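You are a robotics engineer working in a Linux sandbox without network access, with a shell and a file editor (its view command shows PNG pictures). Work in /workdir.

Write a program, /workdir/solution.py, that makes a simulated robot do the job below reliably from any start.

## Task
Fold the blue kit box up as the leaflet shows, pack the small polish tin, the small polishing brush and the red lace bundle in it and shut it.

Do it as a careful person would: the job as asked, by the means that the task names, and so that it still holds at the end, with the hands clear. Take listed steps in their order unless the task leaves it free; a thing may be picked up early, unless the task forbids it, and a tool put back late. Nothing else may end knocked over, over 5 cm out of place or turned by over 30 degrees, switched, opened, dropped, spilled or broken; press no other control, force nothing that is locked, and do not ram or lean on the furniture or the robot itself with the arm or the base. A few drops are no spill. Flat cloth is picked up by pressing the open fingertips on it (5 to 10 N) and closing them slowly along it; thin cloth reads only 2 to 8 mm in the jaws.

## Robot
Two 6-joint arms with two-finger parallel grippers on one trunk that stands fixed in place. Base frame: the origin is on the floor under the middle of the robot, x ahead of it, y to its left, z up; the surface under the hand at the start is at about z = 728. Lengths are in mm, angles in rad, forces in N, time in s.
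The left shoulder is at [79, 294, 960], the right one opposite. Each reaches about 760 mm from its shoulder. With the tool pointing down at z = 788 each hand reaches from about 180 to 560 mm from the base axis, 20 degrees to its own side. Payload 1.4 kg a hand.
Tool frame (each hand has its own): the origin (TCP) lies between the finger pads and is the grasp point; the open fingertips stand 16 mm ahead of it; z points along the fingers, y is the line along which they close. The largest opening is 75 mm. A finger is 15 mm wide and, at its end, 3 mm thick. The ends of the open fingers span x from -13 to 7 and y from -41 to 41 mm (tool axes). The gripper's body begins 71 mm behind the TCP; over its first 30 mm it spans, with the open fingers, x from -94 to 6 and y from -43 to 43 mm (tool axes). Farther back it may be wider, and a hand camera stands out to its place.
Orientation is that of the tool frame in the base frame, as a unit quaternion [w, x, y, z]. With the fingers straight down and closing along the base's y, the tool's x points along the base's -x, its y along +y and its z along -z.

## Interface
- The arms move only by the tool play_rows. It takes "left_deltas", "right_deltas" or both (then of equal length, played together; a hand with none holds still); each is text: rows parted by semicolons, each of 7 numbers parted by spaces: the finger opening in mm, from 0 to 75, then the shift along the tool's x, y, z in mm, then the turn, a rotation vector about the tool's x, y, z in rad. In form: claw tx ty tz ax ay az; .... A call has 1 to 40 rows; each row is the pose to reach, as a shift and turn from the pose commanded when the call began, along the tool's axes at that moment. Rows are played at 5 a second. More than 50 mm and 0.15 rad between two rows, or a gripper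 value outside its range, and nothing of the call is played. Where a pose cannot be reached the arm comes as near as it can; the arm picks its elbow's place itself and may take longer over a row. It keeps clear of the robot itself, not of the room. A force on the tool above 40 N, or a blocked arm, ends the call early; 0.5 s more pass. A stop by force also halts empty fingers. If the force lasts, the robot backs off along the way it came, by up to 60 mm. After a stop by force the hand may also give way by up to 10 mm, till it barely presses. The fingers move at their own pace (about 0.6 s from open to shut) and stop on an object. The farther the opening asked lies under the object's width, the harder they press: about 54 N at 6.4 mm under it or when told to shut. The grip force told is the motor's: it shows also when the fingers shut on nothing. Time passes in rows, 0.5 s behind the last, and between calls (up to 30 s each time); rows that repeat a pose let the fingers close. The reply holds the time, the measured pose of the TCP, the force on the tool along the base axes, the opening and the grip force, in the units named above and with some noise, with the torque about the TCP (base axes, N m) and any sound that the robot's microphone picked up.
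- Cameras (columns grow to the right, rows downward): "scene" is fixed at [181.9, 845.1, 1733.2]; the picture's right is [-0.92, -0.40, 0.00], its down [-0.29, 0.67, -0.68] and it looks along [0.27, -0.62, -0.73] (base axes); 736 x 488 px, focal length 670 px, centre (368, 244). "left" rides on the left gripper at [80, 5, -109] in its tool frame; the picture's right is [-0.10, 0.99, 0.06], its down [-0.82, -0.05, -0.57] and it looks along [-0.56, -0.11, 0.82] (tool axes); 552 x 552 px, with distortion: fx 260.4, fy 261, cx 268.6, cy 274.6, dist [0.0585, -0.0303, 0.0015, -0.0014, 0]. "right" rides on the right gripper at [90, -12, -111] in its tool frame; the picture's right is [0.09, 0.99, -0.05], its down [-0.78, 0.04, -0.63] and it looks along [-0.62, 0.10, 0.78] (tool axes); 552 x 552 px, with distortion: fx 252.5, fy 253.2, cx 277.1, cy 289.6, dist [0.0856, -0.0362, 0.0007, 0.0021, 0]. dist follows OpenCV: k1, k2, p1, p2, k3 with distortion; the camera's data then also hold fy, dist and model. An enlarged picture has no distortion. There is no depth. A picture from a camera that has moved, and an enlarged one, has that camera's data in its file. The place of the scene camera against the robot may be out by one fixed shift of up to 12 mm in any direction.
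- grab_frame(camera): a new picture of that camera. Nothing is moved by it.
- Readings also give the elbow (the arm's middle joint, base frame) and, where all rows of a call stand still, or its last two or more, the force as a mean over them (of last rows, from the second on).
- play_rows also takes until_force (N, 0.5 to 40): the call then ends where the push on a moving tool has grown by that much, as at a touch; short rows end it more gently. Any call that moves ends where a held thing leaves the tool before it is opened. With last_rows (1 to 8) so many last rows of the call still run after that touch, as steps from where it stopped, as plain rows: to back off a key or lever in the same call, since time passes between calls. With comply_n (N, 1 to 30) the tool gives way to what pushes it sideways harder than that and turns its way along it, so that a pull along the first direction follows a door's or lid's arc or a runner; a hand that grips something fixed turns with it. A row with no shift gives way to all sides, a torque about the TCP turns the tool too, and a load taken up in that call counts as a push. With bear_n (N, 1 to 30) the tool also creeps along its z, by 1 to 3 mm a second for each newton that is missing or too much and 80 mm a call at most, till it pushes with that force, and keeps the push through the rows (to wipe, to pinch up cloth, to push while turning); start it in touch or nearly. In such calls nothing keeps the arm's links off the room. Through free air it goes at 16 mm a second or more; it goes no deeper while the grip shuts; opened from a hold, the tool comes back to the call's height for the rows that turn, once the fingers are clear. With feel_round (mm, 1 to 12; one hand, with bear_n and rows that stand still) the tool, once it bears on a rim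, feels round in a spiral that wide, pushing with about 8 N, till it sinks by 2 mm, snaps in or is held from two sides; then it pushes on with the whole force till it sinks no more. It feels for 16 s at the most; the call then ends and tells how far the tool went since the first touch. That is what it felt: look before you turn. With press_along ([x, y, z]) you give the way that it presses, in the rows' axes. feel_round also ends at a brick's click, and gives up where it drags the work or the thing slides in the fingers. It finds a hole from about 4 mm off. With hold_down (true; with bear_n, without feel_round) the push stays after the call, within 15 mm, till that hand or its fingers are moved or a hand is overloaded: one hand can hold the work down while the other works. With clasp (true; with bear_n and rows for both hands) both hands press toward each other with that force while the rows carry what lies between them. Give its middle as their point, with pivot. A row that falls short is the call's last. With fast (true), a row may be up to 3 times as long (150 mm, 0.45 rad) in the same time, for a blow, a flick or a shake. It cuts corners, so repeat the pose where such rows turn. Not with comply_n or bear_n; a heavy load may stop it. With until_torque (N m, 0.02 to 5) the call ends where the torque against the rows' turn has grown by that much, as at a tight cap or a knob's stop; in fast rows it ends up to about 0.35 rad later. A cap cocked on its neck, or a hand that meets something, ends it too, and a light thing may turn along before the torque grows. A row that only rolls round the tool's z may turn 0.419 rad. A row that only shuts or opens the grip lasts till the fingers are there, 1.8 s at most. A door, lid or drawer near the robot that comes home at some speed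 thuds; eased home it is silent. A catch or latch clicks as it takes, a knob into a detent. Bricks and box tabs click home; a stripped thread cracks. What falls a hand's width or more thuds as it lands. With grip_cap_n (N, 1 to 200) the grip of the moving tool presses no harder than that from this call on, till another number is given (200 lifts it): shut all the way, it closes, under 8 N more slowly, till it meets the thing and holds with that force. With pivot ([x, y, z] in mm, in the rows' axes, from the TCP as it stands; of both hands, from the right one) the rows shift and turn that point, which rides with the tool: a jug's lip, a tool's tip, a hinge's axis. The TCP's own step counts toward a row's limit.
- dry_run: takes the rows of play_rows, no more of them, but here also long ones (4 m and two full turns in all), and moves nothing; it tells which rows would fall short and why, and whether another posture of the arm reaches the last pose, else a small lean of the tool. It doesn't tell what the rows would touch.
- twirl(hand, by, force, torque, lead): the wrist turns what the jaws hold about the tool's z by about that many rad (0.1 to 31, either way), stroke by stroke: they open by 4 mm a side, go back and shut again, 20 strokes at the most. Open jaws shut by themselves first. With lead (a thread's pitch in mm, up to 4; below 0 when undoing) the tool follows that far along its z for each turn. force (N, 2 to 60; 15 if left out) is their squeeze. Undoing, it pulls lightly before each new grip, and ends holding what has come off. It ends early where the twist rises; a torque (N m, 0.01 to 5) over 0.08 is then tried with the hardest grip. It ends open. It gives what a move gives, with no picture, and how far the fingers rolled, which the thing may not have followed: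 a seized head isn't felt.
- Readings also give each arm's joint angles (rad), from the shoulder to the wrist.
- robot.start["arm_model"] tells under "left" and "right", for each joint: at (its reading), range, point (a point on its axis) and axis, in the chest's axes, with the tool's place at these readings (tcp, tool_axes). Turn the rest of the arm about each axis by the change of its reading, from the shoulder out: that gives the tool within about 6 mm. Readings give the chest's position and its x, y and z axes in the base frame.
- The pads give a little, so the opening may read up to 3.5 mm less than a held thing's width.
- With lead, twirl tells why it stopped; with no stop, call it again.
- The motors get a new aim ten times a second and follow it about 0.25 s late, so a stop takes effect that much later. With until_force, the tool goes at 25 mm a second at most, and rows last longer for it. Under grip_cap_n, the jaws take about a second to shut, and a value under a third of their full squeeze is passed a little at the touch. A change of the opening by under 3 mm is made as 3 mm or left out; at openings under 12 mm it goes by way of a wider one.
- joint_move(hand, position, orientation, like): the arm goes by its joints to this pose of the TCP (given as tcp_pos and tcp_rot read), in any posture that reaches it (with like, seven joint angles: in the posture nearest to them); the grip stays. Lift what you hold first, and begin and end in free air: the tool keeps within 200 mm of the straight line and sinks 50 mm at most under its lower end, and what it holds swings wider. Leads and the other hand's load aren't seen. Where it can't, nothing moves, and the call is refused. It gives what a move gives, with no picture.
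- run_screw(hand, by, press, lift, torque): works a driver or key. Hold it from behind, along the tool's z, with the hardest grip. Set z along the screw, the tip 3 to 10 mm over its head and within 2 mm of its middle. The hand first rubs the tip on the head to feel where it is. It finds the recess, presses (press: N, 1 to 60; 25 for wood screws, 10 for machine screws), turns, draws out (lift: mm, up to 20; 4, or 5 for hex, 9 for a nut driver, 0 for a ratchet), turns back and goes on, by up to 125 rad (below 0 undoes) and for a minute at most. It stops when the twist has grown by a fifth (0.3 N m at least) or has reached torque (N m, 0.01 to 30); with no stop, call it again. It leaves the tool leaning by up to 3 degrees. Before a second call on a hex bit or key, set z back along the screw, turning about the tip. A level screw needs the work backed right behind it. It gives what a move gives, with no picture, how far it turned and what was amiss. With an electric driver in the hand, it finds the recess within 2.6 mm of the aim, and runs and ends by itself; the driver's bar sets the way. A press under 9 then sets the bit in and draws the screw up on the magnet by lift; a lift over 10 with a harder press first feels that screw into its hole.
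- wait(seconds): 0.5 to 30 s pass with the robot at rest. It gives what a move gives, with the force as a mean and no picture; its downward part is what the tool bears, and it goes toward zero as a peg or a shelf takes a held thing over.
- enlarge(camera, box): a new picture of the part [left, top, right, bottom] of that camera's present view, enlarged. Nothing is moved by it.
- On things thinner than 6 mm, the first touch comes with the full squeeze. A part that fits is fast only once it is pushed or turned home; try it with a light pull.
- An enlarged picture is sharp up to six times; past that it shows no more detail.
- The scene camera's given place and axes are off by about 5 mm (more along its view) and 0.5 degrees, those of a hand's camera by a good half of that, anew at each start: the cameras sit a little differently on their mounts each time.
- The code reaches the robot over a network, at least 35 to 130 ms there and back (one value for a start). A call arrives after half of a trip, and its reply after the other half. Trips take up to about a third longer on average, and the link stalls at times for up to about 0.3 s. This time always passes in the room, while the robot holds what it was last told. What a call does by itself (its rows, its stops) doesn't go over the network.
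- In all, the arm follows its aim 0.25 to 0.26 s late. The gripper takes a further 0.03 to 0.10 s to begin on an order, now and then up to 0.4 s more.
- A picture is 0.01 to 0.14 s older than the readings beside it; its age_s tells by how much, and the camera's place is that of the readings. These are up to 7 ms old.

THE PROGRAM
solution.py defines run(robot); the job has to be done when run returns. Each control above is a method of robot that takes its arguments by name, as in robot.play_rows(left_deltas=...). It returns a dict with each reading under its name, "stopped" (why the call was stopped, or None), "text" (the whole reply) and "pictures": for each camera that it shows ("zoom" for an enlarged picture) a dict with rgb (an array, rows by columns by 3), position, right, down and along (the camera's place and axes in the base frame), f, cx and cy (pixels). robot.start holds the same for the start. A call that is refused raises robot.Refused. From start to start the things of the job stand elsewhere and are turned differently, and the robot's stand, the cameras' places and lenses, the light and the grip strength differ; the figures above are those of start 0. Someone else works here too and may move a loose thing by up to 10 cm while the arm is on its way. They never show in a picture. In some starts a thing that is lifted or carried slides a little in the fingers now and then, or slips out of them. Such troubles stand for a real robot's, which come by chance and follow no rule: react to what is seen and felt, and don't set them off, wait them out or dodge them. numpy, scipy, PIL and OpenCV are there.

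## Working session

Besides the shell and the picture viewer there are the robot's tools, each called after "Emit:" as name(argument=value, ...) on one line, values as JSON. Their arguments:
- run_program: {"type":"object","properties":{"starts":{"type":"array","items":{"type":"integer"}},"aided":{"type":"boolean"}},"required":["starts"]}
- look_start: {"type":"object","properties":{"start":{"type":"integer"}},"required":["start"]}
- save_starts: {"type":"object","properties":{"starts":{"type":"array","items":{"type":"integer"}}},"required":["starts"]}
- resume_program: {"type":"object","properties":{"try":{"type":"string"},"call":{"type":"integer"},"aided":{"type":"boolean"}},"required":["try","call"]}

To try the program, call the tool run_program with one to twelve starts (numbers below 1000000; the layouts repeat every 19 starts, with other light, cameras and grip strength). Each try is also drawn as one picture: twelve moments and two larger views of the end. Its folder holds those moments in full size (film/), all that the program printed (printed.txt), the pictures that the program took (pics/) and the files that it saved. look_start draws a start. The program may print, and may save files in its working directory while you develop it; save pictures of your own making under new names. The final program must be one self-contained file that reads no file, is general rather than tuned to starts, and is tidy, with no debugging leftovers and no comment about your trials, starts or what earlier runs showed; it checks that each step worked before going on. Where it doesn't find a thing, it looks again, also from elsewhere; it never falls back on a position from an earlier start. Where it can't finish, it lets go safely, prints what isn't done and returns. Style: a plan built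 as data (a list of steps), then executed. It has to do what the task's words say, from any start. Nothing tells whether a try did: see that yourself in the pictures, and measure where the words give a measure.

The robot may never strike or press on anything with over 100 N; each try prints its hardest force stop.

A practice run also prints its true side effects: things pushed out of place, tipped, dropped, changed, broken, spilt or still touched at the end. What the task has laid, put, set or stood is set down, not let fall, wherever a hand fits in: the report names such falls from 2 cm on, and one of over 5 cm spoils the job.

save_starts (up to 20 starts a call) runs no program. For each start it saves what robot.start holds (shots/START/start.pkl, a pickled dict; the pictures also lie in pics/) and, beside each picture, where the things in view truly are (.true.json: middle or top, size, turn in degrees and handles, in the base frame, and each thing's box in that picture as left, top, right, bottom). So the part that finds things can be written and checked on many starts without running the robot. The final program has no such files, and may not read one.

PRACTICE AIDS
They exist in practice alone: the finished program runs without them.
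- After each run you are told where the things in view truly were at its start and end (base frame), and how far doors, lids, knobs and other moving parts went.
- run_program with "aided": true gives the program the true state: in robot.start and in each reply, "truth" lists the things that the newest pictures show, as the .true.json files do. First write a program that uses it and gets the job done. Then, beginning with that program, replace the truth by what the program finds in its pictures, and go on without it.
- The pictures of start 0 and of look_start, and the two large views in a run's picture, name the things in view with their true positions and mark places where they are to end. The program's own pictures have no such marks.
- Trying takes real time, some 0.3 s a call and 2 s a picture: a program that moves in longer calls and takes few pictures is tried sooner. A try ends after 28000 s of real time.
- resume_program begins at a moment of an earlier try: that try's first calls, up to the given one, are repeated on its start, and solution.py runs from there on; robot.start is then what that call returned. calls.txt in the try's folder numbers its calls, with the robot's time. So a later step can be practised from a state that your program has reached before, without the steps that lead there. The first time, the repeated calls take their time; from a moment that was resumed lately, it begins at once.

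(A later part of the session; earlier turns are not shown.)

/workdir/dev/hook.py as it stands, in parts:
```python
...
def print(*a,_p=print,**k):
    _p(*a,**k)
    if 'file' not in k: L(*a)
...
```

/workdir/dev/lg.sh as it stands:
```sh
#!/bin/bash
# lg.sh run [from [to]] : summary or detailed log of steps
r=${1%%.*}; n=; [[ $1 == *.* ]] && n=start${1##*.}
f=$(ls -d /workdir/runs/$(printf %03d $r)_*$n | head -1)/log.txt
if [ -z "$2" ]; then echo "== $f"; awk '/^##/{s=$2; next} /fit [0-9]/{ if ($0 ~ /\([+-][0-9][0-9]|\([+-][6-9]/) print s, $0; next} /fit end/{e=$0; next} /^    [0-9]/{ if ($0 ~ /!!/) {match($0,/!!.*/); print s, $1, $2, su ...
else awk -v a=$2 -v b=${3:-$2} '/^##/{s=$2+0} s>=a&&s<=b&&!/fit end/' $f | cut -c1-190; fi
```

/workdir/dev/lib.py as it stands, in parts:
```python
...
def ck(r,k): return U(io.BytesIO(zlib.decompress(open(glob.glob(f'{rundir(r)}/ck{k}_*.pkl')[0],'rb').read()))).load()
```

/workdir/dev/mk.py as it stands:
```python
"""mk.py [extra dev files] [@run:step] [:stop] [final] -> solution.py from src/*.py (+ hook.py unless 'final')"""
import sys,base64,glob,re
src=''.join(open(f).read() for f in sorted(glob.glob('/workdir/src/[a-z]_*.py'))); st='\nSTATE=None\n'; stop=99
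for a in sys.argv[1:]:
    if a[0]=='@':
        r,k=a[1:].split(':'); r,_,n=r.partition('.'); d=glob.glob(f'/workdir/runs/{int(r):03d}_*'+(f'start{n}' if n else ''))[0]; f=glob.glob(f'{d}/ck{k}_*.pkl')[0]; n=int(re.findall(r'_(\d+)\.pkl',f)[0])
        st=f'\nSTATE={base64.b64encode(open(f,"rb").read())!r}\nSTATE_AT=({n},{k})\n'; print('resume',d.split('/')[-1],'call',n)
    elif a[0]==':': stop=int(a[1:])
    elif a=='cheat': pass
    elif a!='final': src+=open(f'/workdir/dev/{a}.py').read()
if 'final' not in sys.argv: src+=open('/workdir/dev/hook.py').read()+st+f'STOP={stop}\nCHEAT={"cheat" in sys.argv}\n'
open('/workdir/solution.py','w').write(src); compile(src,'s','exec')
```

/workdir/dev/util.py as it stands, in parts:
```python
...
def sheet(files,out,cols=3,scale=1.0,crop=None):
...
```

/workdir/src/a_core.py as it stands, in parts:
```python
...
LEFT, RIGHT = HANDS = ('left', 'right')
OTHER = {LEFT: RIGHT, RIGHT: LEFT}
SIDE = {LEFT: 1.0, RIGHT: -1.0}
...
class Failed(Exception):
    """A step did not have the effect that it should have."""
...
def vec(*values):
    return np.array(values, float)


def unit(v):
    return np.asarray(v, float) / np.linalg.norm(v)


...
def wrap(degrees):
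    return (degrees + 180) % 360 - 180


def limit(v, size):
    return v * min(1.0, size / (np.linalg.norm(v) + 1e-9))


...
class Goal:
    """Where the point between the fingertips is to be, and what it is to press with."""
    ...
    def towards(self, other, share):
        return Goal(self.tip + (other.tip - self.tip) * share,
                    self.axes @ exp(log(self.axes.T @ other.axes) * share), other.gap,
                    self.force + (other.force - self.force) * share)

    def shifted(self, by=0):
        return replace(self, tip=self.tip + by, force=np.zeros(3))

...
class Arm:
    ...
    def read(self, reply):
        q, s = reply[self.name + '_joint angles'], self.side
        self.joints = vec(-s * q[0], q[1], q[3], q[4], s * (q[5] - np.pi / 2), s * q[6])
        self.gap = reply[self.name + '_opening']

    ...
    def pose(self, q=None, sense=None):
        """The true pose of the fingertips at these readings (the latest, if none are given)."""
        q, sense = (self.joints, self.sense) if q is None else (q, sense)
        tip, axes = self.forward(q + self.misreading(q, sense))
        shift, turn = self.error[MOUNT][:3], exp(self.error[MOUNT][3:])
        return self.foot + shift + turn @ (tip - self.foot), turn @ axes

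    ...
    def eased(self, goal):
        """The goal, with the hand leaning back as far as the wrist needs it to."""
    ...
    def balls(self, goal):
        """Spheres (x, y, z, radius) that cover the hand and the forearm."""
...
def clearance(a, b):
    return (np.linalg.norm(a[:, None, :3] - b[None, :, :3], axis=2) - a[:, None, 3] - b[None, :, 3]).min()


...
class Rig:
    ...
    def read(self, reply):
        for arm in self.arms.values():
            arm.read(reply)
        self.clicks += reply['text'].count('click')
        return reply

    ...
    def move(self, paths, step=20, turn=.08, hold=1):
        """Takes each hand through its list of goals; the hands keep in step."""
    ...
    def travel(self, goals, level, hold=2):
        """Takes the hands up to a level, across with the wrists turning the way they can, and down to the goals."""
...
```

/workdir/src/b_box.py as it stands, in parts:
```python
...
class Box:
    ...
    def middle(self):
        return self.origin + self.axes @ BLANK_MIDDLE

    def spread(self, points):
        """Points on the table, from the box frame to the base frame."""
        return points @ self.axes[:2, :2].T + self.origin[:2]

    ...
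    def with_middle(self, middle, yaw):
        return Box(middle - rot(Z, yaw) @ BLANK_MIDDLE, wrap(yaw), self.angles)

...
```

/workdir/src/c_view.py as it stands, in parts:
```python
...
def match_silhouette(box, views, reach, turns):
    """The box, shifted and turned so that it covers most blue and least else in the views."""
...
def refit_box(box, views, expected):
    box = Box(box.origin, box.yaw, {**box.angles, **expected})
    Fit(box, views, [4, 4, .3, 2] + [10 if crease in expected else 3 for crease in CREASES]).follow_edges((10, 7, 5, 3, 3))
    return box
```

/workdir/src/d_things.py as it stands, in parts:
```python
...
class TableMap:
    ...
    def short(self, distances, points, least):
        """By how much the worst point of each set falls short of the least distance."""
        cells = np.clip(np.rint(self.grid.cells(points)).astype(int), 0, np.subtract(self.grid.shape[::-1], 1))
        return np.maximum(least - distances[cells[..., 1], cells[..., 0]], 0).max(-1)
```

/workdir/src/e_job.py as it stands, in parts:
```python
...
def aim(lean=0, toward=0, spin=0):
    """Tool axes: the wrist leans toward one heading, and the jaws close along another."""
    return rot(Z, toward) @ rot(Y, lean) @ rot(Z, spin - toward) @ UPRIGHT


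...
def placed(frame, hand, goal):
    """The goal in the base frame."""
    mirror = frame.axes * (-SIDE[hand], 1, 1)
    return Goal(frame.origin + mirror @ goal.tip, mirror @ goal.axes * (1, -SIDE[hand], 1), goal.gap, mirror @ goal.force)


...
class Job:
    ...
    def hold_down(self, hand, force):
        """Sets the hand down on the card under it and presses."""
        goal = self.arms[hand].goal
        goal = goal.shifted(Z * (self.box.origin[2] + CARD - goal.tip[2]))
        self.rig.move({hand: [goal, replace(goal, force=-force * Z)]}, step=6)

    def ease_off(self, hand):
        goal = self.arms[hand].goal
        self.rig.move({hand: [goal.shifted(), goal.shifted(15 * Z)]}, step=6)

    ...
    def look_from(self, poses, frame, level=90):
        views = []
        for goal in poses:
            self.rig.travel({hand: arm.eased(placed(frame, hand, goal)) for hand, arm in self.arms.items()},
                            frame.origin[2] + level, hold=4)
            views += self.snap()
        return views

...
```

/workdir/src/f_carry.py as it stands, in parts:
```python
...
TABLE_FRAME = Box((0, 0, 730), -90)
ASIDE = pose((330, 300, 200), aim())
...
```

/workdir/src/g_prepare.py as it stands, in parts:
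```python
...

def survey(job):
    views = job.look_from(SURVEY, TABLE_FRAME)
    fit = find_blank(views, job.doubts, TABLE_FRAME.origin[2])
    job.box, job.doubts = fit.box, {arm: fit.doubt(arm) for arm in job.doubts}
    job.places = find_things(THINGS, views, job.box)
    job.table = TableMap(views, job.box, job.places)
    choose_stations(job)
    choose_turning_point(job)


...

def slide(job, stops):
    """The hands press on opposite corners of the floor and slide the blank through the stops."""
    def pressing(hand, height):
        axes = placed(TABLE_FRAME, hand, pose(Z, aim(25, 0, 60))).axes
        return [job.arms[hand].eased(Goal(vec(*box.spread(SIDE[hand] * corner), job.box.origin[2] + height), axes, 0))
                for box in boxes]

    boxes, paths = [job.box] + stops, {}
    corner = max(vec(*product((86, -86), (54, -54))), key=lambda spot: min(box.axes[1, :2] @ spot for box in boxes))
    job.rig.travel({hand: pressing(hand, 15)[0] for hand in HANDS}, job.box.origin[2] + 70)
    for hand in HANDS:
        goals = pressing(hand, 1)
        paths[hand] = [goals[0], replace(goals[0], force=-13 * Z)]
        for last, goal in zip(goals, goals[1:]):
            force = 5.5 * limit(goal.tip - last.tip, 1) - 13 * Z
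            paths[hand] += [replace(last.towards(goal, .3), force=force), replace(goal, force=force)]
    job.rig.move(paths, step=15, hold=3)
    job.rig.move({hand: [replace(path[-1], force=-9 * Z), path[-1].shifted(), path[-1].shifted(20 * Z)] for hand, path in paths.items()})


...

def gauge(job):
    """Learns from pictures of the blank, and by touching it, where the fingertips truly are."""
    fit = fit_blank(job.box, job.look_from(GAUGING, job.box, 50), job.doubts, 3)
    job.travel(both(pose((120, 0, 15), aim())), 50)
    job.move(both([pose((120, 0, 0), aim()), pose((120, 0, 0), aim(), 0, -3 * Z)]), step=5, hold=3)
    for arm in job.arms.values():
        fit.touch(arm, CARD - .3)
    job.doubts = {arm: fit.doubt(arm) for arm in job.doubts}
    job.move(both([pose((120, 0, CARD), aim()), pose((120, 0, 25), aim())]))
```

```bash
cd /workdir; dev/lg.sh 58 4 | grep -v "^    [0-9]* travel.*16[0-9] lag"
```

```text
## 4 bring the flat box in front of the robot t=0 cpu 0
    30 travel  l(-89,-54,14 lag 3,0,1 g0.0) r(-89,59,9 lag 3,-5,6 g0.0)
    32 slide  l(-37,59,0 lag -3,5,1 F 0,5,-13 g0.0) r(-152,-12,-4 lag 7,-11,5 F 4,-3,-13 g0.0) box493,170,128.9
    33 slide  l(-37,62,22 lag -3,1,-1 g0.0) r(-143,-25,22 lag -1,1,-1 g0.0)
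    37 travel  l(-89,-54,13 lag 3,0,2 g0.0) r(-86,57,11 lag 0,-3,4 g0.0)
    39 slide  l(-132,88,1 lag 7,7,0 F 0,5,-13 g0.0) r(-68,24,-3 lag 8,-13,4 F 4,-3,-13 g0.0) box442,173,164.3
    40 slide  l(-125,92,22 lag 1,3,-1 g0.0) r(-63,10,23 lag 3,2,-2 g0.0)
    44 travel  l(85,-56,14 lag 1,2,1 g0.0) r(87,54,12 lag -1,0,3 g0.0)
    46 slide  l(-91,-44,0 lag 58,-22,1 F -5,1,-13 g0.0) r(39,140,-2 lag -4,-3,3 F -4,3,-13 g0.0) box445,159,169.0
    47 slide  l(-31,-62,22 lag -2,-4,-1 g0.0) r(36,135,21 lag -2,2,0 g0.0) box465,148,160.1
    51 travel  l(86,-56,14 lag 0,2,1 g0.0) r(89,58,11 lag -3,-4,4 g0.0)
    53 slide  l(-45,-84,0 lag -8,-2,1 F -5,1,-13 g0.0) r(73,122,-2 lag -13,-5,3 F -4,3,-13 g0.0) box424,142,-171.4
    54 slide  l(-51,-83,23 lag -2,-3,-2 g0.0) r(60,114,21 lag -1,3,0 g0.0)
    58 travel  l(84,-56,11 lag 2,2,4 g0.0) r(88,57,10 lag -2,-3,5 g0.0)
    60 slide  l(-21,-95,0 lag -9,-1,1 F -5,1,-13 g0.0) r(56,113,-2 lag -14,-6,3 F -4,4,-13 g0.0) box402,128,-141.5
    61 slide  l(-28,-95,22 lag -3,-1,-1 g0.0) r(44,104,21 lag -2,3,0 g0.0)
    65 travel  l(86,-56,12 lag 0,2,3 g0.0) r(89,55,12 lag -3,-1,3 g0.0)
    67 slide  l(-49,-8,2 lag -15,-1,-1 F -3,5,-13 g0.0) r(95,198,-4 lag -10,-5,5 F 3,5,-13 g0.0) box411,40,-114.8
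    68 slide  l(-58,-8,22 lag -6,-1,-1 g0.0) r(84,196,20 lag 1,-3,1 g0.0)
    72 travel  l(87,-57,12 lag -1,3,3 g0.0) r(88,54,11 lag -2,0,4 g0.0)
    74 slide  l(35,-74,2 lag -12,-8,-1 F -4,3,-13 g0.0) r(96,83,-2 lag -10,5,3 F 4,3,-13 g0.0) box419,21,-108.1
    75 slide  l(27,-79,21 lag -4,-3,0 g0.0) r(85,91,21 lag 1,-2,0 g0.0)
bring the flat box in front of the robot: the flat box does not follow the hands
Not done: bring the flat box in front of the robot; gauge the hands against the box; fold the right side up; fold the left side up; fold the right front ear in; fold the right back ear in; f
```

```bash
cd /workdir
python3 - <<'E'
s=open('src/g_prepare.py').read()
a=s.index('def slide(job, stops):'); b=s.index('def gauge')
s=s[:a]+'''def touching(job, hand, point, height=0):
    axes = placed(TABLE_FRAME, hand, pose(Z, aim(20, 0, 60))).axes
    return job.arms[hand].eased(Goal(vec(*point[:2], job.box.origin[2] + height), axes, 0))


def stroke(job, hand, points, press):
    """Draws the fingertips through the points while they press down."""
    goals = [touching(job, hand, point) for point in points]
    path = [goals[0], replace(goals[0], force=-press * Z)]
    for last, goal in zip(goals, goals[1:]):
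        force = press * (.5 * unit(goal.tip - last.tip) - Z)
        path += [replace(last.towards(goal, .3), force=force), replace(goal, force=force)]
    job.rig.move({hand: path}, step=12, hold=3)
    job.rig.move({hand: [replace(goals[-1], force=-.6 * press * Z), goals[-1], goals[-1].shifted(20 * Z)]})


def drag_blank(job, shift):
    """One hand presses on the floor and draws the blank along."""
    start = job.box.origin[:2]
    hand = LEFT if start[1] + shift[1] / 2 > 0 else RIGHT
    job.rig.travel({hand: touching(job, hand, start, 15), OTHER[hand]: placed(TABLE_FRAME, OTHER[hand], ASIDE)}, job.box.origin[2] + 70)
    stroke(job, hand, [start, start + 1.08 * shift], 10)


def turn_blank(job, by):
    """One hand pins the blank's middle while the other pushes its rim round."""
    def arc(spot):
        turns = np.linspace(-5 * np.sign(by), by, 2 + int(abs(by) / 10))
        return np.array([box.with_middle(box.middle, box.yaw + turn).spread(spot * (np.sign(by), 1)) for turn in turns])

    def cost(hand, points):
        arm, pin = job.arms[hand], job.arms[OTHER[hand]].balls(touching(job, OTHER[hand], box.middle))
        goals = [touching(job, hand, point) for point in points]
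        return (job.table.short(job.table.inland, points, 20) + max(map(arm.strain, goals))
                - min(40, *(clearance(arm.balls(goal), pin) for goal in goals)) - .05 * (SIDE[hand] * (points - box.middle[:2])[:, 1]).min())

    box = job.box
    hand, points = min(product(HANDS, map(arc, RIM_SPOTS)), key=lambda option: cost(*option))
    job.rig.travel({hand: touching(job, hand, points[0], 15), OTHER[hand]: touching(job, OTHER[hand], box.middle, 15)}, box.origin[2] + 70)
    job.hold_down(OTHER[hand], 7)
    stroke(job, hand, points, 2.5)
    job.ease_off(OTHER[hand])


def find_blank_again(job):
    ahead = np.clip(job.box.middle[0] - 40, 330, 420)
    views = job.look_from([pose((140, ahead, 170), aim(0, 0, 15))], TABLE_FRAME)
    job.box = refit_box(match_silhouette(job.box, views, 150, range(-69, 70, 3))[0], views, {})


def bring_blank(job):
    """Draws the blank to where it has room to turn, turns it and draws it on to its station."""
    station = job.stations['sides']
    for _ in range(12):
        find_blank_again(job)
        turn = wrap(station.yaw - job.box.yaw)
        shift = (station.middle[:2] if abs(turn) < 15 else job.turning_point) - job.box.middle[:2]
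        if abs(turn) > 2.5 and (abs(turn) < 15 or np.linalg.norm(shift) < 20):
            turn_blank(job, np.clip(turn, -62, 62))
        elif np.linalg.norm(shift) > 7:
            drag_blank(job, limit(shift, 140))
        else:
            return
    raise Failed('the flat box does not follow the hands')


'''+s[b:]
s=s.replace('''

def survey(job):''','''RIM_SPOTS = vec((132, 186), (-122, 118.5), (-95, -140), (115, -124.5))      # a finger here turns the blank to the left


def survey(job):''',1)
open('src/g_prepare.py','w').write(s)
E
python3 dev/mk.py @54.12:4 :5
```

```text
resume 054_start12 call 26
```

Emit:
resume_program(try="054_start12", call=26, aided=true)

```text
start 12: the program ran to its end; ended at 314 s after 92 calls; force stops 0; side effects: none; picture: runs/059_start12/film.png
truly, at the start (base frame, mm): blue kit box middle [472.0, 213.0, 732.0], turned 98.0 degrees; small polish tin middle [265.0, 370.0, 740.0], turned 9.0 degrees; blue kit box inside top [470.0, 212.0, 733.0], turned 98.0 degrees; small polishing brush middle [424.0, -132.0, 741.0], turned 9.0 degrees; red lace bundle middle [535.0, 427.0, 739.0], turned -36.0 degrees; blue kit box right lid wing middle [283.0, 296.0, 732.0], turned to 0.0 degrees (shut 90.0, open 0.0); blue kit box left lid wing middle [313.0, 81.0, 732.0], turned to 0.0 degrees (shut 90.0, open 0.0); blue kit box right back ear middle [368.0, 318.0, 732.0], turned to 0.0 degrees (shut 90.0, open 0.0); blue kit box left back ear middle [401.0, 83.0, 732.0], turned to 0.0 degrees (shut 90.0, open 0.0); blue kit box lid flap middle [222.0, 178.0, 732.0], turned to 0.0 degrees (shut 90.0, open 0.0); blue kit box lid middle [301.0, 189.0, 732.0], turned to -0.0 degrees (shut 90.0, open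 0.0); blue kit box right side middle [456.0, 331.0, 732.0], turned to 0.0 degrees (shut 90.0, open 0.0); blue kit box back wall middle [384.0, 200.0, 732.0], turned to -0.0 degrees (shut 90.0, open 0.0); blue kit box left side middle [489.0, 95.0, 732.0], turned to 0.0 degrees (shut 90.0, open 0.0); blue kit box right front ear middle [547.0, 343.0, 732.0], turned to -0.0 degrees (shut 90.0, open 0.0); blue kit box front wall middle [561.0, 225.0, 732.0], turned to -0.0 degrees (shut 90.0, open 0.0)
truly, at the end (base frame, mm): blue kit box middle [480.0, 127.0, 732.0], turned 107.0 degrees; small polish tin middle [265.0, 370.0, 740.0], turned 9.0 degrees; blue kit box inside top [478.0, 127.0, 734.0], turned 107.0 degrees; small polishing brush middle [332.0, -248.0, 741.0], turned 128.0 degrees; red lace bundle middle [535.0, 427.0, 739.0], turned -36.0 degrees; blue kit box back wall middle [394.0, 102.0, 732.0], turned to 0.0 degrees (shut 90.0, open 0.0); blue kit box right back ear middle [361.0, 216.0, 732.0], turned to 0.0 degrees (shut 90.0, open 0.0); blue kit box right side middle [446.0, 241.0, 732.0], turned to 0.0 degrees (shut 90.0, open 0.0); blue kit box left back ear middle [429.0, -12.0, 732.0], turned to 0.0 degrees (shut 90.0, open 0.0); blue kit box left side middle [514.0, 13.0, 732.0], turned to 0.0 degrees (shut 90.0, open 0.0); blue kit box lid middle [314.0, 77.0, 732.0], turned to -0.0 degrees (shut 90.0, open 0.0); blue kit box front wall middle [565.0, 153.0, 732.0], turned to 0.0 degrees (shut 90.0, open 0.0); blue kit box right lid wing middle [280.0, 181.0, 732.0], turned to 0.0 degrees (shut 90.0, open 0.0); blue kit box left lid wing middle [343.0, -28.0, 732.0], turned to 0.0 degrees (shut 90.0, open 0.0); blue kit box wall top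 middle [590.0, 161.0, 732.0], turned to -0.0 degrees (shut 90.0, open 0.0); blue kit box left front ear middle [602.0, 40.0, 732.0], turned to 0.0 degrees (shut 90.0, open 0.0)
truly, parts that move: blue kit box right lid wing turns from 90 (shut) to 0 (open) degrees: 0 at the start, 0 to 0 on the way, 0 at the end; blue kit box left lid wing turns from 90 (shut) to 0 (open) degrees: 0 at the start, 0 to 0 on the way, 0 at the end; blue kit box right back ear turns from 90 (shut) to 0 (open) degrees: 0 at the start, 0 to 0 on the way, 0 at the end; blue kit box left back ear turns from 90 (shut) to 0 (open) degrees: 0 at the start, 0 to 0.1 on the way, 0 at the end; blue kit box lid flap turns from 90 (shut) to 0 (open) degrees: 0 at the start, 0 to 0 on the way, 0 at the end; blue kit box lid turns from 90 (shut) to 0 (open) degrees: -0 at the start, -0 to -0 on the way, -0 at the end; blue kit box right side turns from 90 (shut) to 0 (open) degrees: 0 at the start, 0 to 0 on the way, 0 at the end; blue kit box back wall turns from 90 (shut) to 0 (open) degrees: -0 at the start, -0 to -0 on the way, 0 at the end
bring the flat box in front of the robot: the flat box does not follow the hands
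Not done: bring the flat box in front of the robot; gauge the hands against the box; fold the right side up; fold the left side up; fold the right front ear in; fold the right back ear in; fold the left front ear in; fold the left back ear in; loosen the back wall; move the tray to where the front wall can be worked; loosen the front wall; roll the front wall over and lock it; move the tray to where the lid can be worked; loosen the lid wings; fold the right lid wing in; fold the left lid wing in; raise the back wall and fold the flap in; pack the polish tin; pack the polishing brush; pack the lace bundle; shut the lid
```

```bash
cd /workdir; dev/lg.sh 59 4 | grep -E "box|!!|stroke.*F"
```

```text
## 4 bring the flat box in front of the robot t=0 cpu 0
    27 travel  l(55,103,167 lag 0,-1,1 g0.0) r(-330,139,168 lag -3,-1,0 g0.0) box472,213,98.0
    31 stroke  l(107,-11,3 lag -1,5,-3 F 5,0,-10 g0.0) box493,128,94.0
    38 stroke  l(-212,65,-1 lag 0,7,1 F 0,1,-2 g0.0) box491,130,95.1
    46 stroke  l(-212,66,-1 lag 0,6,1 F 0,1,-2 g0.0) box488,132,97.5
    54 stroke  l(-212,65,-1 lag 1,6,1 F 0,1,-2 g0.0) box485,133,98.6
    62 stroke  l(-212,66,-1 lag 0,6,1 F 0,1,-2 g0.0) box484,134,99.7
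    70 stroke  l(-212,65,-1 lag 0,7,1 F 0,1,-2 g0.0)
    78 stroke  l(-212,65,-1 lag 0,7,1 F 0,1,-2 g0.0) box482,135,100.4
    86 stroke  l(-212,68,-1 lag 0,3,1 F 0,1,-2 g0.0) box480,136,101.5
    93 stroke  l(22,-9,3 lag -1,3,-3 F 5,-1,-10 g0.0) box489,122,101.5
    100 stroke  l(-211,68,-1 lag 0,4,1 F 0,1,-2 g0.0) box486,124,103.3
    108 stroke  l(-213,69,-1 lag 2,2,1 F 0,1,-2 g0.0) box483,126,104.5
    116 stroke  l(-213,69,-1 lag 1,2,1 F 0,1,-2 g0.0) box480,127,106.8
bring the flat box in front of the robot: the flat box does not follow the hands
Not done: bring the flat box in front of the robot; gauge the hands against the box; fold the right side up; fold the left side up; fold the right front ear in; fold the right back ear in; f
```

```bash
cd /workdir; dev/lg.sh 59 4 | sed -n 3,12p; python3 - <<'E'
import sys; sys.path.insert(0,'dev')
from util import sheet
import glob
f=sorted(glob.glob('runs/059_start12/film/*.png')); print(f)
sheet(f[:12],'pics/s.png',4,.5)
E
```

```text
    30 travel  l(-2,2,12 lag 2,-2,3 g0.0) r(-510,244,198 lag -1,-1,0 g0.0)
    31 stroke  l(107,-11,3 lag -1,5,-3 F 5,0,-10 g0.0) box493,128,94.0
    32 stroke  l(103,-6,17 lag 3,0,3 g0.0)
    33 travel  l(56,101,169 lag 0,0,-1 g0.0) r(-331,138,168 lag -2,0,0 g0.0)
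    36 travel  l(-103,-134,13 lag 4,0,2 g0.0) r(-1,54,10 lag 1,0,5 g0.0)
    37 hold_down  r(-2,55,-2 lag 2,-1,5 F 0,0,-7 g0.0)
    38 stroke  l(-212,65,-1 lag 0,7,1 F 0,1,-2 g0.0) box491,130,95.1
    39 stroke  l(-213,70,20 lag 1,2,0 g0.0)
    40 ease_off  r(-2,55,11 lag 2,-1,7 g0.0)
    41 travel  l(-21,94,169 lag -1,-1,-1 g0.0) r(-259,113,166 lag 2,-2,2 g0.0)
['runs/059_start12/film/00_53s.png', 'runs/059_start12/film/01_69s.png', 'runs/059_start12/film/02_90s.png', 'runs/059_start12/film/03_105s.png', 'runs/059_start12/film/04_122s.png', 'runs/059_start12/film/05_136s.png', 'runs/059_start12/film/06_167s.png', 'runs/059_start12/film/07_195s.png', 'runs/059_start12/film/08_218s.png', 'runs/059_start12/film/09_243s.png', 'runs/059_start12/film/10_288s.png', 'runs/059_start12/film/11_314s.png']
```

View /workdir/pics/s.png

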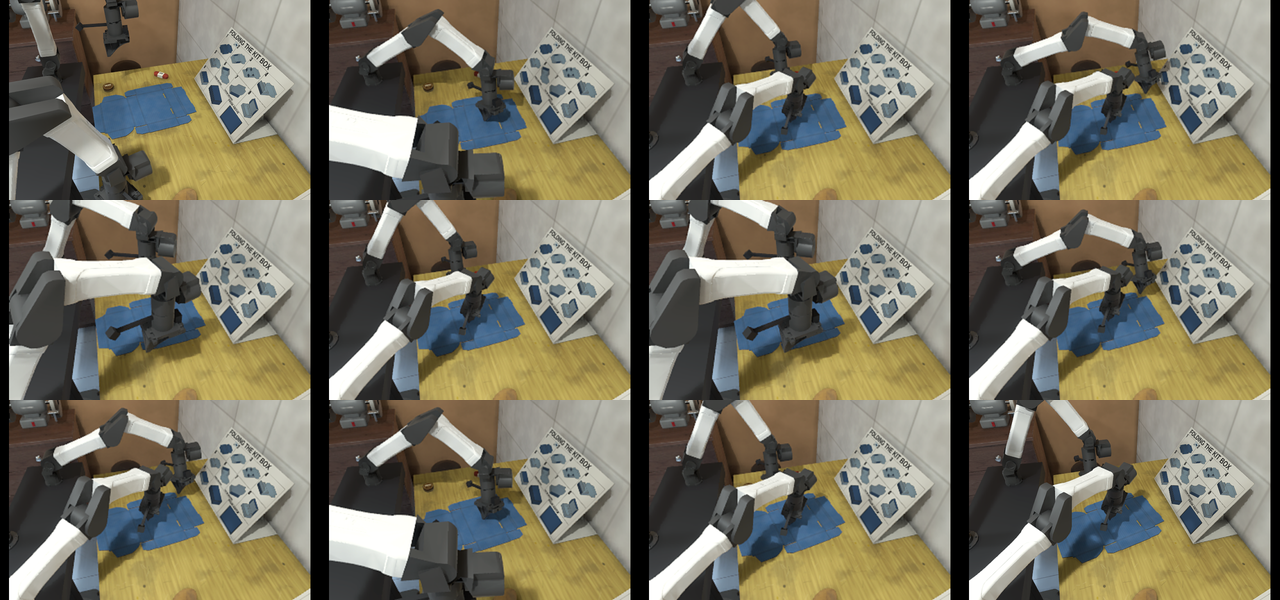

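```bash
cd /workdir; sed -i 's/RIM_SPOTS = vec((132, 186), (-122, 118.5), (-95, -140), (115, -124.5))/RIM_SPOTS = vec((132, 178), (-118, 119), (-95, -134))/' src/g_prepare.py; sed -i 's/np.linspace(-5 \* np.sign(by), by/np.linspace(-4 * np.sign(by), by/' src/g_prepare.py; python3 dev/mk.py @54.12:4 :5
```

```text
resume 054_start12 call 26
```

Emit:
resume_program(try="054_start12", call=26, aided=true)

```text
start 12: the program ran to its end; ended at 88 s after 12 calls; force stops 0; side effects: kit box is still touched; kit box lid is still touched; picture: runs/060_start12/film.png
truly, at the start (base frame, mm): blue kit box middle [472.0, 213.0, 732.0], turned 98.0 degrees; small polish tin middle [265.0, 370.0, 740.0], turned 9.0 degrees; blue kit box inside top [470.0, 212.0, 733.0], turned 98.0 degrees; small polishing brush middle [424.0, -132.0, 741.0], turned 9.0 degrees; red lace bundle middle [535.0, 427.0, 739.0], turned -36.0 degrees; blue kit box right lid wing middle [283.0, 296.0, 732.0], turned to 0.0 degrees (shut 90.0, open 0.0); blue kit box left lid wing middle [313.0, 81.0, 732.0], turned to 0.0 degrees (shut 90.0, open 0.0); blue kit box right back ear middle [368.0, 318.0, 732.0], turned to 0.0 degrees (shut 90.0, open 0.0); blue kit box left back ear middle [401.0, 83.0, 732.0], turned to 0.0 degrees (shut 90.0, open 0.0); blue kit box lid flap middle [222.0, 178.0, 732.0], turned to 0.0 degrees (shut 90.0, open 0.0); blue kit box lid middle [301.0, 189.0, 732.0], turned to -0.0 degrees (shut 90.0, open 0.0); blue kit box right side middle [456.0, 331.0, 732.0], turned to 0.0 degrees (shut 90.0, open 0.0); blue kit box back wall middle [384.0, 200.0, 732.0], turned to -0.0 degrees (shut 90.0, open 0.0); blue kit box left side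 middle [489.0, 95.0, 732.0], turned to 0.0 degrees (shut 90.0, open 0.0); blue kit box right front ear middle [547.0, 343.0, 732.0], turned to -0.0 degrees (shut 90.0, open 0.0); blue kit box front wall middle [561.0, 225.0, 732.0], turned to -0.0 degrees (shut 90.0, open 0.0)
truly, at the end (base frame, mm): blue kit box middle [492.0, 128.0, 732.0], turned 96.0 degrees; small polish tin middle [265.0, 370.0, 740.0], turned 9.0 degrees; blue kit box inside top [490.0, 127.0, 733.0], turned 96.0 degrees; small polishing brush middle [332.0, -248.0, 741.0], turned 128.0 degrees; red lace bundle middle [535.0, 427.0, 739.0], turned -36.0 degrees; blue kit box lid flap middle [240.0, 100.0, 732.0], turned to 0.0 degrees (shut 90.0, open 0.0); blue kit box back wall middle [403.0, 118.0, 732.0], turned to 0.0 degrees (shut 90.0, open 0.0); blue kit box lid middle [319.0, 109.0, 732.0], turned to -0.0 degrees (shut 90.0, open 0.0); blue kit box right lid wing middle [305.0, 217.0, 732.0], turned to 0.0 degrees (shut 90.0, open 0.0); blue kit box left back ear middle [416.0, 0.0, 732.0], turned to 0.0 degrees (shut 90.0, open 0.0); blue kit box left side middle [505.0, 9.0, 732.0], turned to 0.0 degrees (shut 90.0, open 0.0); blue kit box right back ear middle [391.0, 236.0, 732.0], turned to 0.0 degrees (shut 90.0, open 0.0); blue kit box right side middle [479.0, 246.0, 732.0], turned to 0.0 degrees (shut 90.0, open 0.0); blue kit box front wall middle [580.0, 137.0, 732.0], turned to 0.0 degrees (shut 90.0, open 0.0); blue kit box left lid wing middle [328.0, 0.0, 732.0], turned to 0.0 degrees (shut 90.0, open 0.0); blue kit box wall top middle [606.0, 140.0, 732.0], turned to 0.0 degrees (shut 90.0, open 0.0)
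truly, parts that move: blue kit box right lid wing turns from 90 (shut) to 0 (open) degrees: 0 at the start, 0 to 0 on the way, 0 at the end; blue kit box left lid wing turns from 90 (shut) to 0 (open) degrees: 0 at the start, 0 to 0 on the way, 0 at the end; blue kit box right back ear turns from 90 (shut) to 0 (open) degrees: 0 at the start, 0 to 0 on the way, 0 at the end; blue kit box left back ear turns from 90 (shut) to 0 (open) degrees: 0 at the start, 0 to 0 on the way, 0 at the end; blue kit box lid flap turns from 90 (shut) to 0 (open) degrees: 0 at the start, 0 to 0 on the way, 0 at the end; blue kit box lid turns from 90 (shut) to 0 (open) degrees: -0 at the start, -0 to -0 on the way, -0 at the end; blue kit box right side turns from 90 (shut) to 0 (open) degrees: 0 at the start, 0 to 0 on the way, 0 at the end; blue kit box back wall turns from 90 (shut) to 0 (open) degrees: -0 at the start, -0 to -0 on the way, 0 at the end
bring the flat box in front of the robot: a move was cut short (left hand out of reach, approached as far as the arm can: row 23 (row 23: the arm would meet the other arm; short by 11.0 mm and 0.0 rad))
Not done: bring the flat box in front of the robot; gauge the hands against the box; fold the right side up; fold the left side up; fold the right front ear in; fold the right back ear in; fold the left front ear in; fold the left back ear in; loosen the back wall; move the tray to where the front wall can be worked; loosen the front wall; roll the front wall over and lock it; move the tray to where the lid can be worked; loosen the lid wings; fold the right lid wing in; fold the left lid wing in; raise the back wall and fold the flap in; pack the polish tin; pack the polishing brush; pack the lace bundle; shut the lid
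```

```bash
cd /workdir; dev/lg.sh 60 4 | grep -E "box[0-9]|!!|stroke.*F|travel.*,1[0-9] lag"
```

```text
    27 travel  l(54,103,167 lag 1,-1,1 g0.0) r(-331,139,168 lag -2,0,0 g0.0) box472,213,98.0
    30 travel  l(-2,1,13 lag 2,-1,2 g0.0) r(-510,244,198 lag -1,-1,0 g0.0)
    31 stroke  l(107,-10,2 lag -1,5,-2 F 5,0,-10 g0.0) box493,127,93.4
    36 travel  l(-141,171,14 lag 0,-2,1 g0.0) r(1,52,16 lag -1,2,-1 g0.0)
    38 stroke  l(-6,231,1 lag 0,0,0 g0.0) box492,128,96.3
```

```bash
cd /workdir; python3 - <<'E'
s=open('src/g_prepare.py').read()
a=s.index('def touching('); b=s.index('def find_blank_again')
s=s[:a]+'''def touching(job, hand, point, axes):
    axes = placed(TABLE_FRAME, hand, pose(Z, axes)).axes
    return job.arms[hand].eased(Goal(vec(*point[:2], job.box.origin[2]), axes, 0))


def stroke(job, hand, goals, press):
    """Draws the fingertips through the goals while they press down."""
    path = [goals[0], replace(goals[0], force=-press * Z)]
    for last, goal in zip(goals, goals[1:]):
        force = press * (.5 * unit(goal.tip - last.tip) - Z)
        path += [replace(last.towards(goal, .3), force=force), replace(goal, force=force)]
    job.rig.move({hand: path}, step=12, hold=3)
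    job.rig.move({hand: [replace(goals[-1], force=-.6 * press * Z), goals[-1], goals[-1].shifted(20 * Z)]})


def drag_blank(job, shift):
    """One hand presses on the floor and draws the blank along."""
    start = job.box.origin[:2]
    hand = LEFT if start[1] + shift[1] / 2 > 0 else RIGHT
    goals = [touching(job, hand, point, aim(10, 0, 30)) for point in (start, start + 1.08 * shift)]
    job.rig.travel({hand: goals[0].shifted(15 * Z), OTHER[hand]: placed(TABLE_FRAME, OTHER[hand], ASIDE)}, job.box.origin[2] + 70)
    stroke(job, hand, goals, 10)


def turn_blank(job, by):
    """One hand pins the blank's middle while the other pushes its rim round, as far as is easy."""
    box, options = job.box, []
    for hand, spot, share in product(HANDS, RIM_SPOTS, (1, .7, .4)):
        arm, pin = job.arms[hand], touching(job, OTHER[hand], box.middle, aim(35, 0, 30))
        points = np.array([box.with_middle(box.middle, box.yaw + turn).spread(spot * (np.sign(by), 1))
                           for turn in np.linspace(-4 * np.sign(by), share * by, 2 + int(abs(share * by) / 10))])
        goals = [touching(job, hand, point, aim(0, 0, 90)) for point in points]
        room = min(clearance(arm.balls(goal), job.arms[OTHER[hand]].balls(pin)) for goal in goals)
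        cost = job.table.short(job.table.inland, points, 20) + max(map(arm.strain, goals)) + max(20 - room, 0) - 10 * share - room / 100
        options.append((cost, hand, goals, pin))
    _, hand, goals, pin = min(options, key=lambda option: option[0])
    job.rig.travel({hand: goals[0].shifted(15 * Z), OTHER[hand]: pin.shifted(15 * Z)}, box.origin[2] + 70)
    job.hold_down(OTHER[hand], 6)
    stroke(job, hand, goals, 2.5)
    job.ease_off(OTHER[hand])


'''+s[b:]
open('src/g_prepare.py','w').write(s)
E
cat > dev/t11.py <<'E'
exec(open('/workdir/dev/lib.py').read())
job=ck('54.12',4)
class Stop(Exception): pass
def tr(goals,level): pass
job.rig.travel=tr; job.hold_down=lambda *a:None; job.ease_off=lambda *a:None
def stroke(job,hand,goals,p):
    arm=job.arms[hand]; pin=touching(job,OTHER[hand],job.box.middle,aim(35,0,30)); d=[g.tip-job.box.middle for g in goals]; A=[np.degrees(np.arctan2(v[1],v[0])) for v in d]
    print('%4d %s r%3.0f %4.0f>%4.0f room%3.0f st%2.0f ln%2.0f'%(job.box.yaw,hand[0],np.linalg.norm(d[0]),A[0],A[-1],min(clearance(arm.balls(g),job.arms[OTHER[hand]].balls(pin)) for g in goals),max(map(arm.strain,goals)),max(np.degrees(np.arccos(-g.axes[2,2])) for g in goals)),end=' | ')
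for yaw in range(90,270,15):
    for m in (420,0),(480,70),(370,-60):
        job.box=job.box.with_middle(vec(*m,730),yaw); turn_blank(job,min(270-yaw,62))
    print()
E
python3 dev/t11.py
```

```text
  90 r r135 -123> -75 room 18 st 0 ln 0 |   90 l r181  129>-165 room 18 st 0 ln 0 |   90 r r135 -123> -75 room 18 st 0 ln 0 | 
 105 l r181  144>-168 room 21 st 0 ln 0 |  105 l r181  144>-168 room 21 st 0 ln 0 |  105 r r135 -108> -79 room 18 st 0 ln 0 | 
 120 r r181  159>-135 room 16 st 0 ln 0 |  120 r r181  159>-135 room 17 st 0 ln 3 |  120 l r211   -1>  65 room 14 st 2 ln30 | 
 135 l r211   14>  80 room 26 st 0 ln27 |  135 r r181  174>-120 room 28 st 0 ln 0 |  135 l r211   14>  80 room 32 st 4 ln24 | 
 150 l r211   29>  95 room 43 st 3 ln15 |  150 r r181 -171>-105 room 53 st 0 ln 0 |  150 l r211   29>  95 room 47 st 0 ln12 | 
 165 r r181 -156> -90 room 66 st 0 ln 0 |  165 r r181 -156> -90 room 66 st 0 ln 0 |  165 l r211   44> 110 room 61 st 3 ln 0 | 
-180 l r211   59> 125 room 69 st 0 ln 0 | -180 l r211   59> 125 room 69 st 0 ln 3 | -180 l r211   59> 125 room 69 st 0 ln 0 | 
-165 l r211   74> 140 room 87 st 0 ln 0 | -165 l r211   74> 140 room 87 st 0 ln 0 | -165 r r181 -126> -60 room 42 st 0 ln 0 | 
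-150 r r181 -111> -47 room 33 st 0 ln 0 | -150 l r211   89> 153 room 95 st 0 ln 0 | -150 r r181 -111> -47 room 33 st 0 ln 0 | 
-135 r r181  -96> -47 room 33 st 0 ln 0 | -135 l r211  104> 153 room103 st 0 ln 0 | -135 r r181  -96> -47 room 33 st 0 ln 0 | 
-120 r r181  -81> -47 room 33 st 0 ln 0 | -120 l r211  119> 153 room103 st 0 ln 0 | -120 r r181  -81> -47 room 33 st 0 ln 0 | 
-105 r r181  -66> -47 room 33 st 0 ln 0 | -105 l r211  134> 153 room103 st 0 ln 0 | -105 r r181  -66> -47 room 33 st 0 ln 0 | 
```

```bash
cd /workdir; python3 - <<'E'
s=open('src/g_prepare.py').read()
s=s.replace('''        cost = job.table.short(job.table.inland, points, 20) + max(map(arm.strain, goals)) + max(20 - room, 0) - 10 * share - room / 100
        options.append((cost, hand, goals, pin))
''','''        aside = (SIDE[hand] * (points[:, 1] - box.middle[1])).min()
        options.append((job.table.short(job.table.inland, points, 20) + max(map(arm.strain, goals)) + max(18 - room, 0)
                        - 10 * share - .08 * aside, hand, goals, pin))
''')
open('src/g_prepare.py','w').write(s)
E
python3 dev/t11.py | head -5; python3 dev/mk.py @54.12:4 :5
```

```text
  90 r r135 -123> -75 room 18 st 0 ln 0 |   90 r r135 -123> -94 room 24 st 0 ln 0 |   90 r r135 -123> -75 room 18 st 0 ln 0 | 
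 105 r r135 -108> -79 room 18 st 0 ln 0 |  105 r r135 -108> -79 room 18 st 0 ln 0 |  105 r r135 -108> -79 room 18 st 0 ln 0 | 
 120 r r135  -93> -64 room  9 st 0 ln 0 |  120 r r135  -93> -64 room 16 st 1 ln 6 |  120 r r135  -93> -64 room  9 st 0 ln 0 | 
 135 l r211   14>  80 room 26 st 0 ln27 |  135 l r211   14>  80 room 18 st 0 ln33 |  135 l r211   14>  80 room 32 st 4 ln24 | 
 150 l r211   29>  95 room 43 st 3 ln15 |  150 l r211   29>  95 room 33 st 0 ln24 |  150 l r211   29>  95 room 47 st 0 ln12 | 
resume 054_start12 call 26
```

Emit:
resume_program(try="054_start12", call=26, aided=true)

```text
start 12: the program ran to its end; ended at 269 s after 86 calls; force stops 0; side effects: none; picture: runs/061_start12/film.png
truly, at the start (base frame, mm): blue kit box middle [472.0, 213.0, 732.0], turned 98.0 degrees; small polish tin middle [265.0, 370.0, 740.0], turned 9.0 degrees; blue kit box inside top [470.0, 212.0, 733.0], turned 98.0 degrees; small polishing brush middle [424.0, -132.0, 741.0], turned 9.0 degrees; red lace bundle middle [535.0, 427.0, 739.0], turned -36.0 degrees; blue kit box right lid wing middle [283.0, 296.0, 732.0], turned to 0.0 degrees (shut 90.0, open 0.0); blue kit box left lid wing middle [313.0, 81.0, 732.0], turned to 0.0 degrees (shut 90.0, open 0.0); blue kit box right back ear middle [368.0, 318.0, 732.0], turned to 0.0 degrees (shut 90.0, open 0.0); blue kit box left back ear middle [401.0, 83.0, 732.0], turned to 0.0 degrees (shut 90.0, open 0.0); blue kit box lid flap middle [222.0, 178.0, 732.0], turned to 0.0 degrees (shut 90.0, open 0.0); blue kit box lid middle [301.0, 189.0, 732.0], turned to -0.0 degrees (shut 90.0, open 0.0); blue kit box right side middle [456.0, 331.0, 732.0], turned to 0.0 degrees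 (shut 90.0, open 0.0); blue kit box back wall middle [384.0, 200.0, 732.0], turned to -0.0 degrees (shut 90.0, open 0.0); blue kit box left side middle [489.0, 95.0, 732.0], turned to 0.0 degrees (shut 90.0, open 0.0); blue kit box right front ear middle [547.0, 343.0, 732.0], turned to -0.0 degrees (shut 90.0, open 0.0); blue kit box front wall middle [561.0, 225.0, 732.0], turned to -0.0 degrees (shut 90.0, open 0.0)
truly, at the end (base frame, mm): blue kit box middle [396.0, 126.0, 732.0], turned -96.0 degrees; small polish tin middle [265.0, 370.0, 740.0], turned 9.0 degrees; blue kit box inside top [398.0, 126.0, 734.0], turned -96.0 degrees; red lace bundle middle [535.0, 427.0, 739.0], turned -36.0 degrees; blue kit box right lid wing middle [561.0, 0.0, 732.0], turned to 0.1 degrees (shut 90.0, open 0.0); blue kit box back wall middle [485.0, 117.0, 732.0], turned to 0.0 degrees (shut 90.0, open 0.0); blue kit box right back ear middle [473.0, -1.0, 732.0], turned to 0.0 degrees (shut 90.0, open 0.0); blue kit box left back ear middle [497.0, 236.0, 732.0], turned to 0.0 degrees (shut 90.0, open 0.0); blue kit box left side middle [408.0, 245.0, 732.0], turned to 0.0 degrees (shut 90.0, open 0.0); blue kit box lid middle [569.0, 109.0, 732.0], turned to -0.0 degrees (shut 90.0, open 0.0); blue kit box right side middle [385.0, 8.0, 732.0], turned to 0.0 degrees (shut 90.0, open 0.0); blue kit box front wall middle [308.0, 135.0, 732.0], turned to 0.0 degrees (shut 90.0, open 0.0); blue kit box lid flap middle [648.0, 101.0, 732.0], turned to 0.0 degrees (shut 90.0, open 0.0); blue kit box left lid wing middle [582.0, 217.0, 732.0], turned to 0.0 degrees (shut 90.0, open 0.0); blue kit box wall top middle [282.0, 138.0, 732.0], turned to -0.0 degrees (shut 90.0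, open 0.0); blue kit box left front ear middle [317.0, 254.0, 732.0], turned to 0.0 degrees (shut 90.0, open 0.0)
truly, parts that move: blue kit box right lid wing turns from 90 (shut) to 0 (open) degrees: 0 at the start, 0 to 0.3 on the way, 0.1 at the end; blue kit box left lid wing turns from 90 (shut) to 0 (open) degrees: 0 at the start, 0 to 0 on the way, 0 at the end; blue kit box right back ear turns from 90 (shut) to 0 (open) degrees: 0 at the start, 0 to 0 on the way, 0 at the end; blue kit box left back ear turns from 90 (shut) to 0 (open) degrees: 0 at the start, 0 to 0.1 on the way, 0 at the end; blue kit box lid flap turns from 90 (shut) to 0 (open) degrees: 0 at the start, 0 to 0 on the way, 0 at the end; blue kit box lid turns from 90 (shut) to 0 (open) degrees: -0 at the start, -0 to -0 on the way, -0 at the end; blue kit box right side turns from 90 (shut) to 0 (open) degrees: 0 at the start, 0 to 0 on the way, 0 at the end; blue kit box back wall turns from 90 (shut) to 0 (open) degrees: -0 at the start, -0 to -0 on the way, 0 at the end
bring the flat box in front of the robot: the flat box does not follow the hands
Not done: bring the flat box in front of the robot; gauge the hands against the box; fold the right side up; fold the left side up; fold the right front ear in; fold the right back ear in; fold the left front ear in; fold the left back ear in; loosen the back wall; move the tray to where the front wall can be worked; loosen the front wall; roll the front wall over and lock it; move the tray to where the lid can be worked; loosen the lid wings; fold the right lid wing in; fold the left lid wing in; raise the back wall and fold the flap in; pack the polish tin; pack the polishing brush; pack the lace bundle; shut the lid
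```

```bash
cd /workdir; dev/lg.sh 61 4 | grep -E "box[0-9]|!!|stroke.*F|travel.*,1[0-9] lag"
```

```text
    27 travel  l(55,103,167 lag 0,-1,1 g0.0) r(-330,139,168 lag -3,-1,0 g0.0) box472,213,98.0
    30 travel  l(-3,2,13 lag 3,-2,2 g0.0) r(-510,244,199 lag -1,-1,-1 g0.0)
    31 stroke  l(108,-11,1 lag -2,5,-1 F 5,0,-10 g0.0) box493,127,93.4
    36 travel  r(-113,130,11 lag -1,-3,4 g0.0) l(-2,55,12 lag 2,-1,3 g0.0)
    38 stroke  r(-134,37,-5 lag 4,-16,5 F 0,-1,-2 g0.0) box517,155,116.8
    40 ease_off  l(-5,51,16 lag 5,3,2 g0.0) box515,154,117.3
    44 travel  l(-1,0,14 lag 1,0,1 g0.0) r(-333,410,200 lag 2,-1,-2 g0.0)
    45 stroke  l(6,40,1 lag 0,-1,-1 F 1,5,-10 g0.0) box490,137,117.3
    50 travel  r(-114,129,11 lag 1,-2,4 g0.0) l(-3,56,12 lag 3,-2,3 g0.0)
    52 stroke  r(-135,79,-5 lag 1,-16,5 F 0,-1,-2 g0.0) box498,152,128.5
    58 travel  l(-1,1,13 lag 1,-1,2 g0.0) r(-253,454,200 lag 0,-1,-2 g0.0)
    59 stroke  l(-4,24,1 lag 0,-1,-1 F -1,5,-10 g0.0) box482,143,128.9
    64 travel  r(141,171,11 lag -1,-2,4 g0.0) l(-2,55,11 lag 2,-1,4 g0.0)
    66 stroke  r(-44,237,-3 lag -4,-8,3 F -1,0,-2 g0.0) box469,160,177.1
    72 travel  l(-1,-1,12 lag 1,1,3 g0.0) r(142,497,201 lag 0,-1,-3 g0.0)
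    73 stroke  l(-37,-3,0 lag 5,2,0 F -5,0,-10 g0.0) box440,162,178.3
    78 travel  l(107,-128,13 lag 1,1,2 g0.0) r(1,58,10 lag -1,-4,5 g0.0)
    80 stroke  l(-127,-123,-2 lag 5,5,2 F -1,1,-2 g0.0) box364,128,-127.7
    86 travel  l(1,-2,12 lag -1,2,3 g0.0) r(401,228,199 lag -2,0,-1 g0.0)
    87 stroke  l(32,17,1 lag -1,0,-1 F 4,2,-10 g0.0) box389,136,-128.5
    92 travel  r(142,169,11 lag -2,-1,4 g0.0) l(0,53,11 lag 0,1,4 g0.0)
    94 stroke  r(54,235,-5 lag -29,-1,5 F -1,0,-2 g0.0) box392,127,-105.7
    95 stroke  r(29,232,19 lag -5,1,1 g0.0) box393,127,-104.5
    100 travel  r(142,171,10 lag -2,-2,5 g0.0) l(0,52,11 lag 0,2,4 g0.0)
    102 stroke  r(101,207,-2 lag -6,1,2 F -1,1,-2 g0.0) box394,126,-98.6
    108 travel  r(145,169,11 lag -5,0,4 g0.0) l(2,53,11 lag -2,1,4 g0.0)
    110 stroke  r(122,197,-4 lag -12,1,4 F -1,1,-2 g0.0) box396,126,-95.8
```

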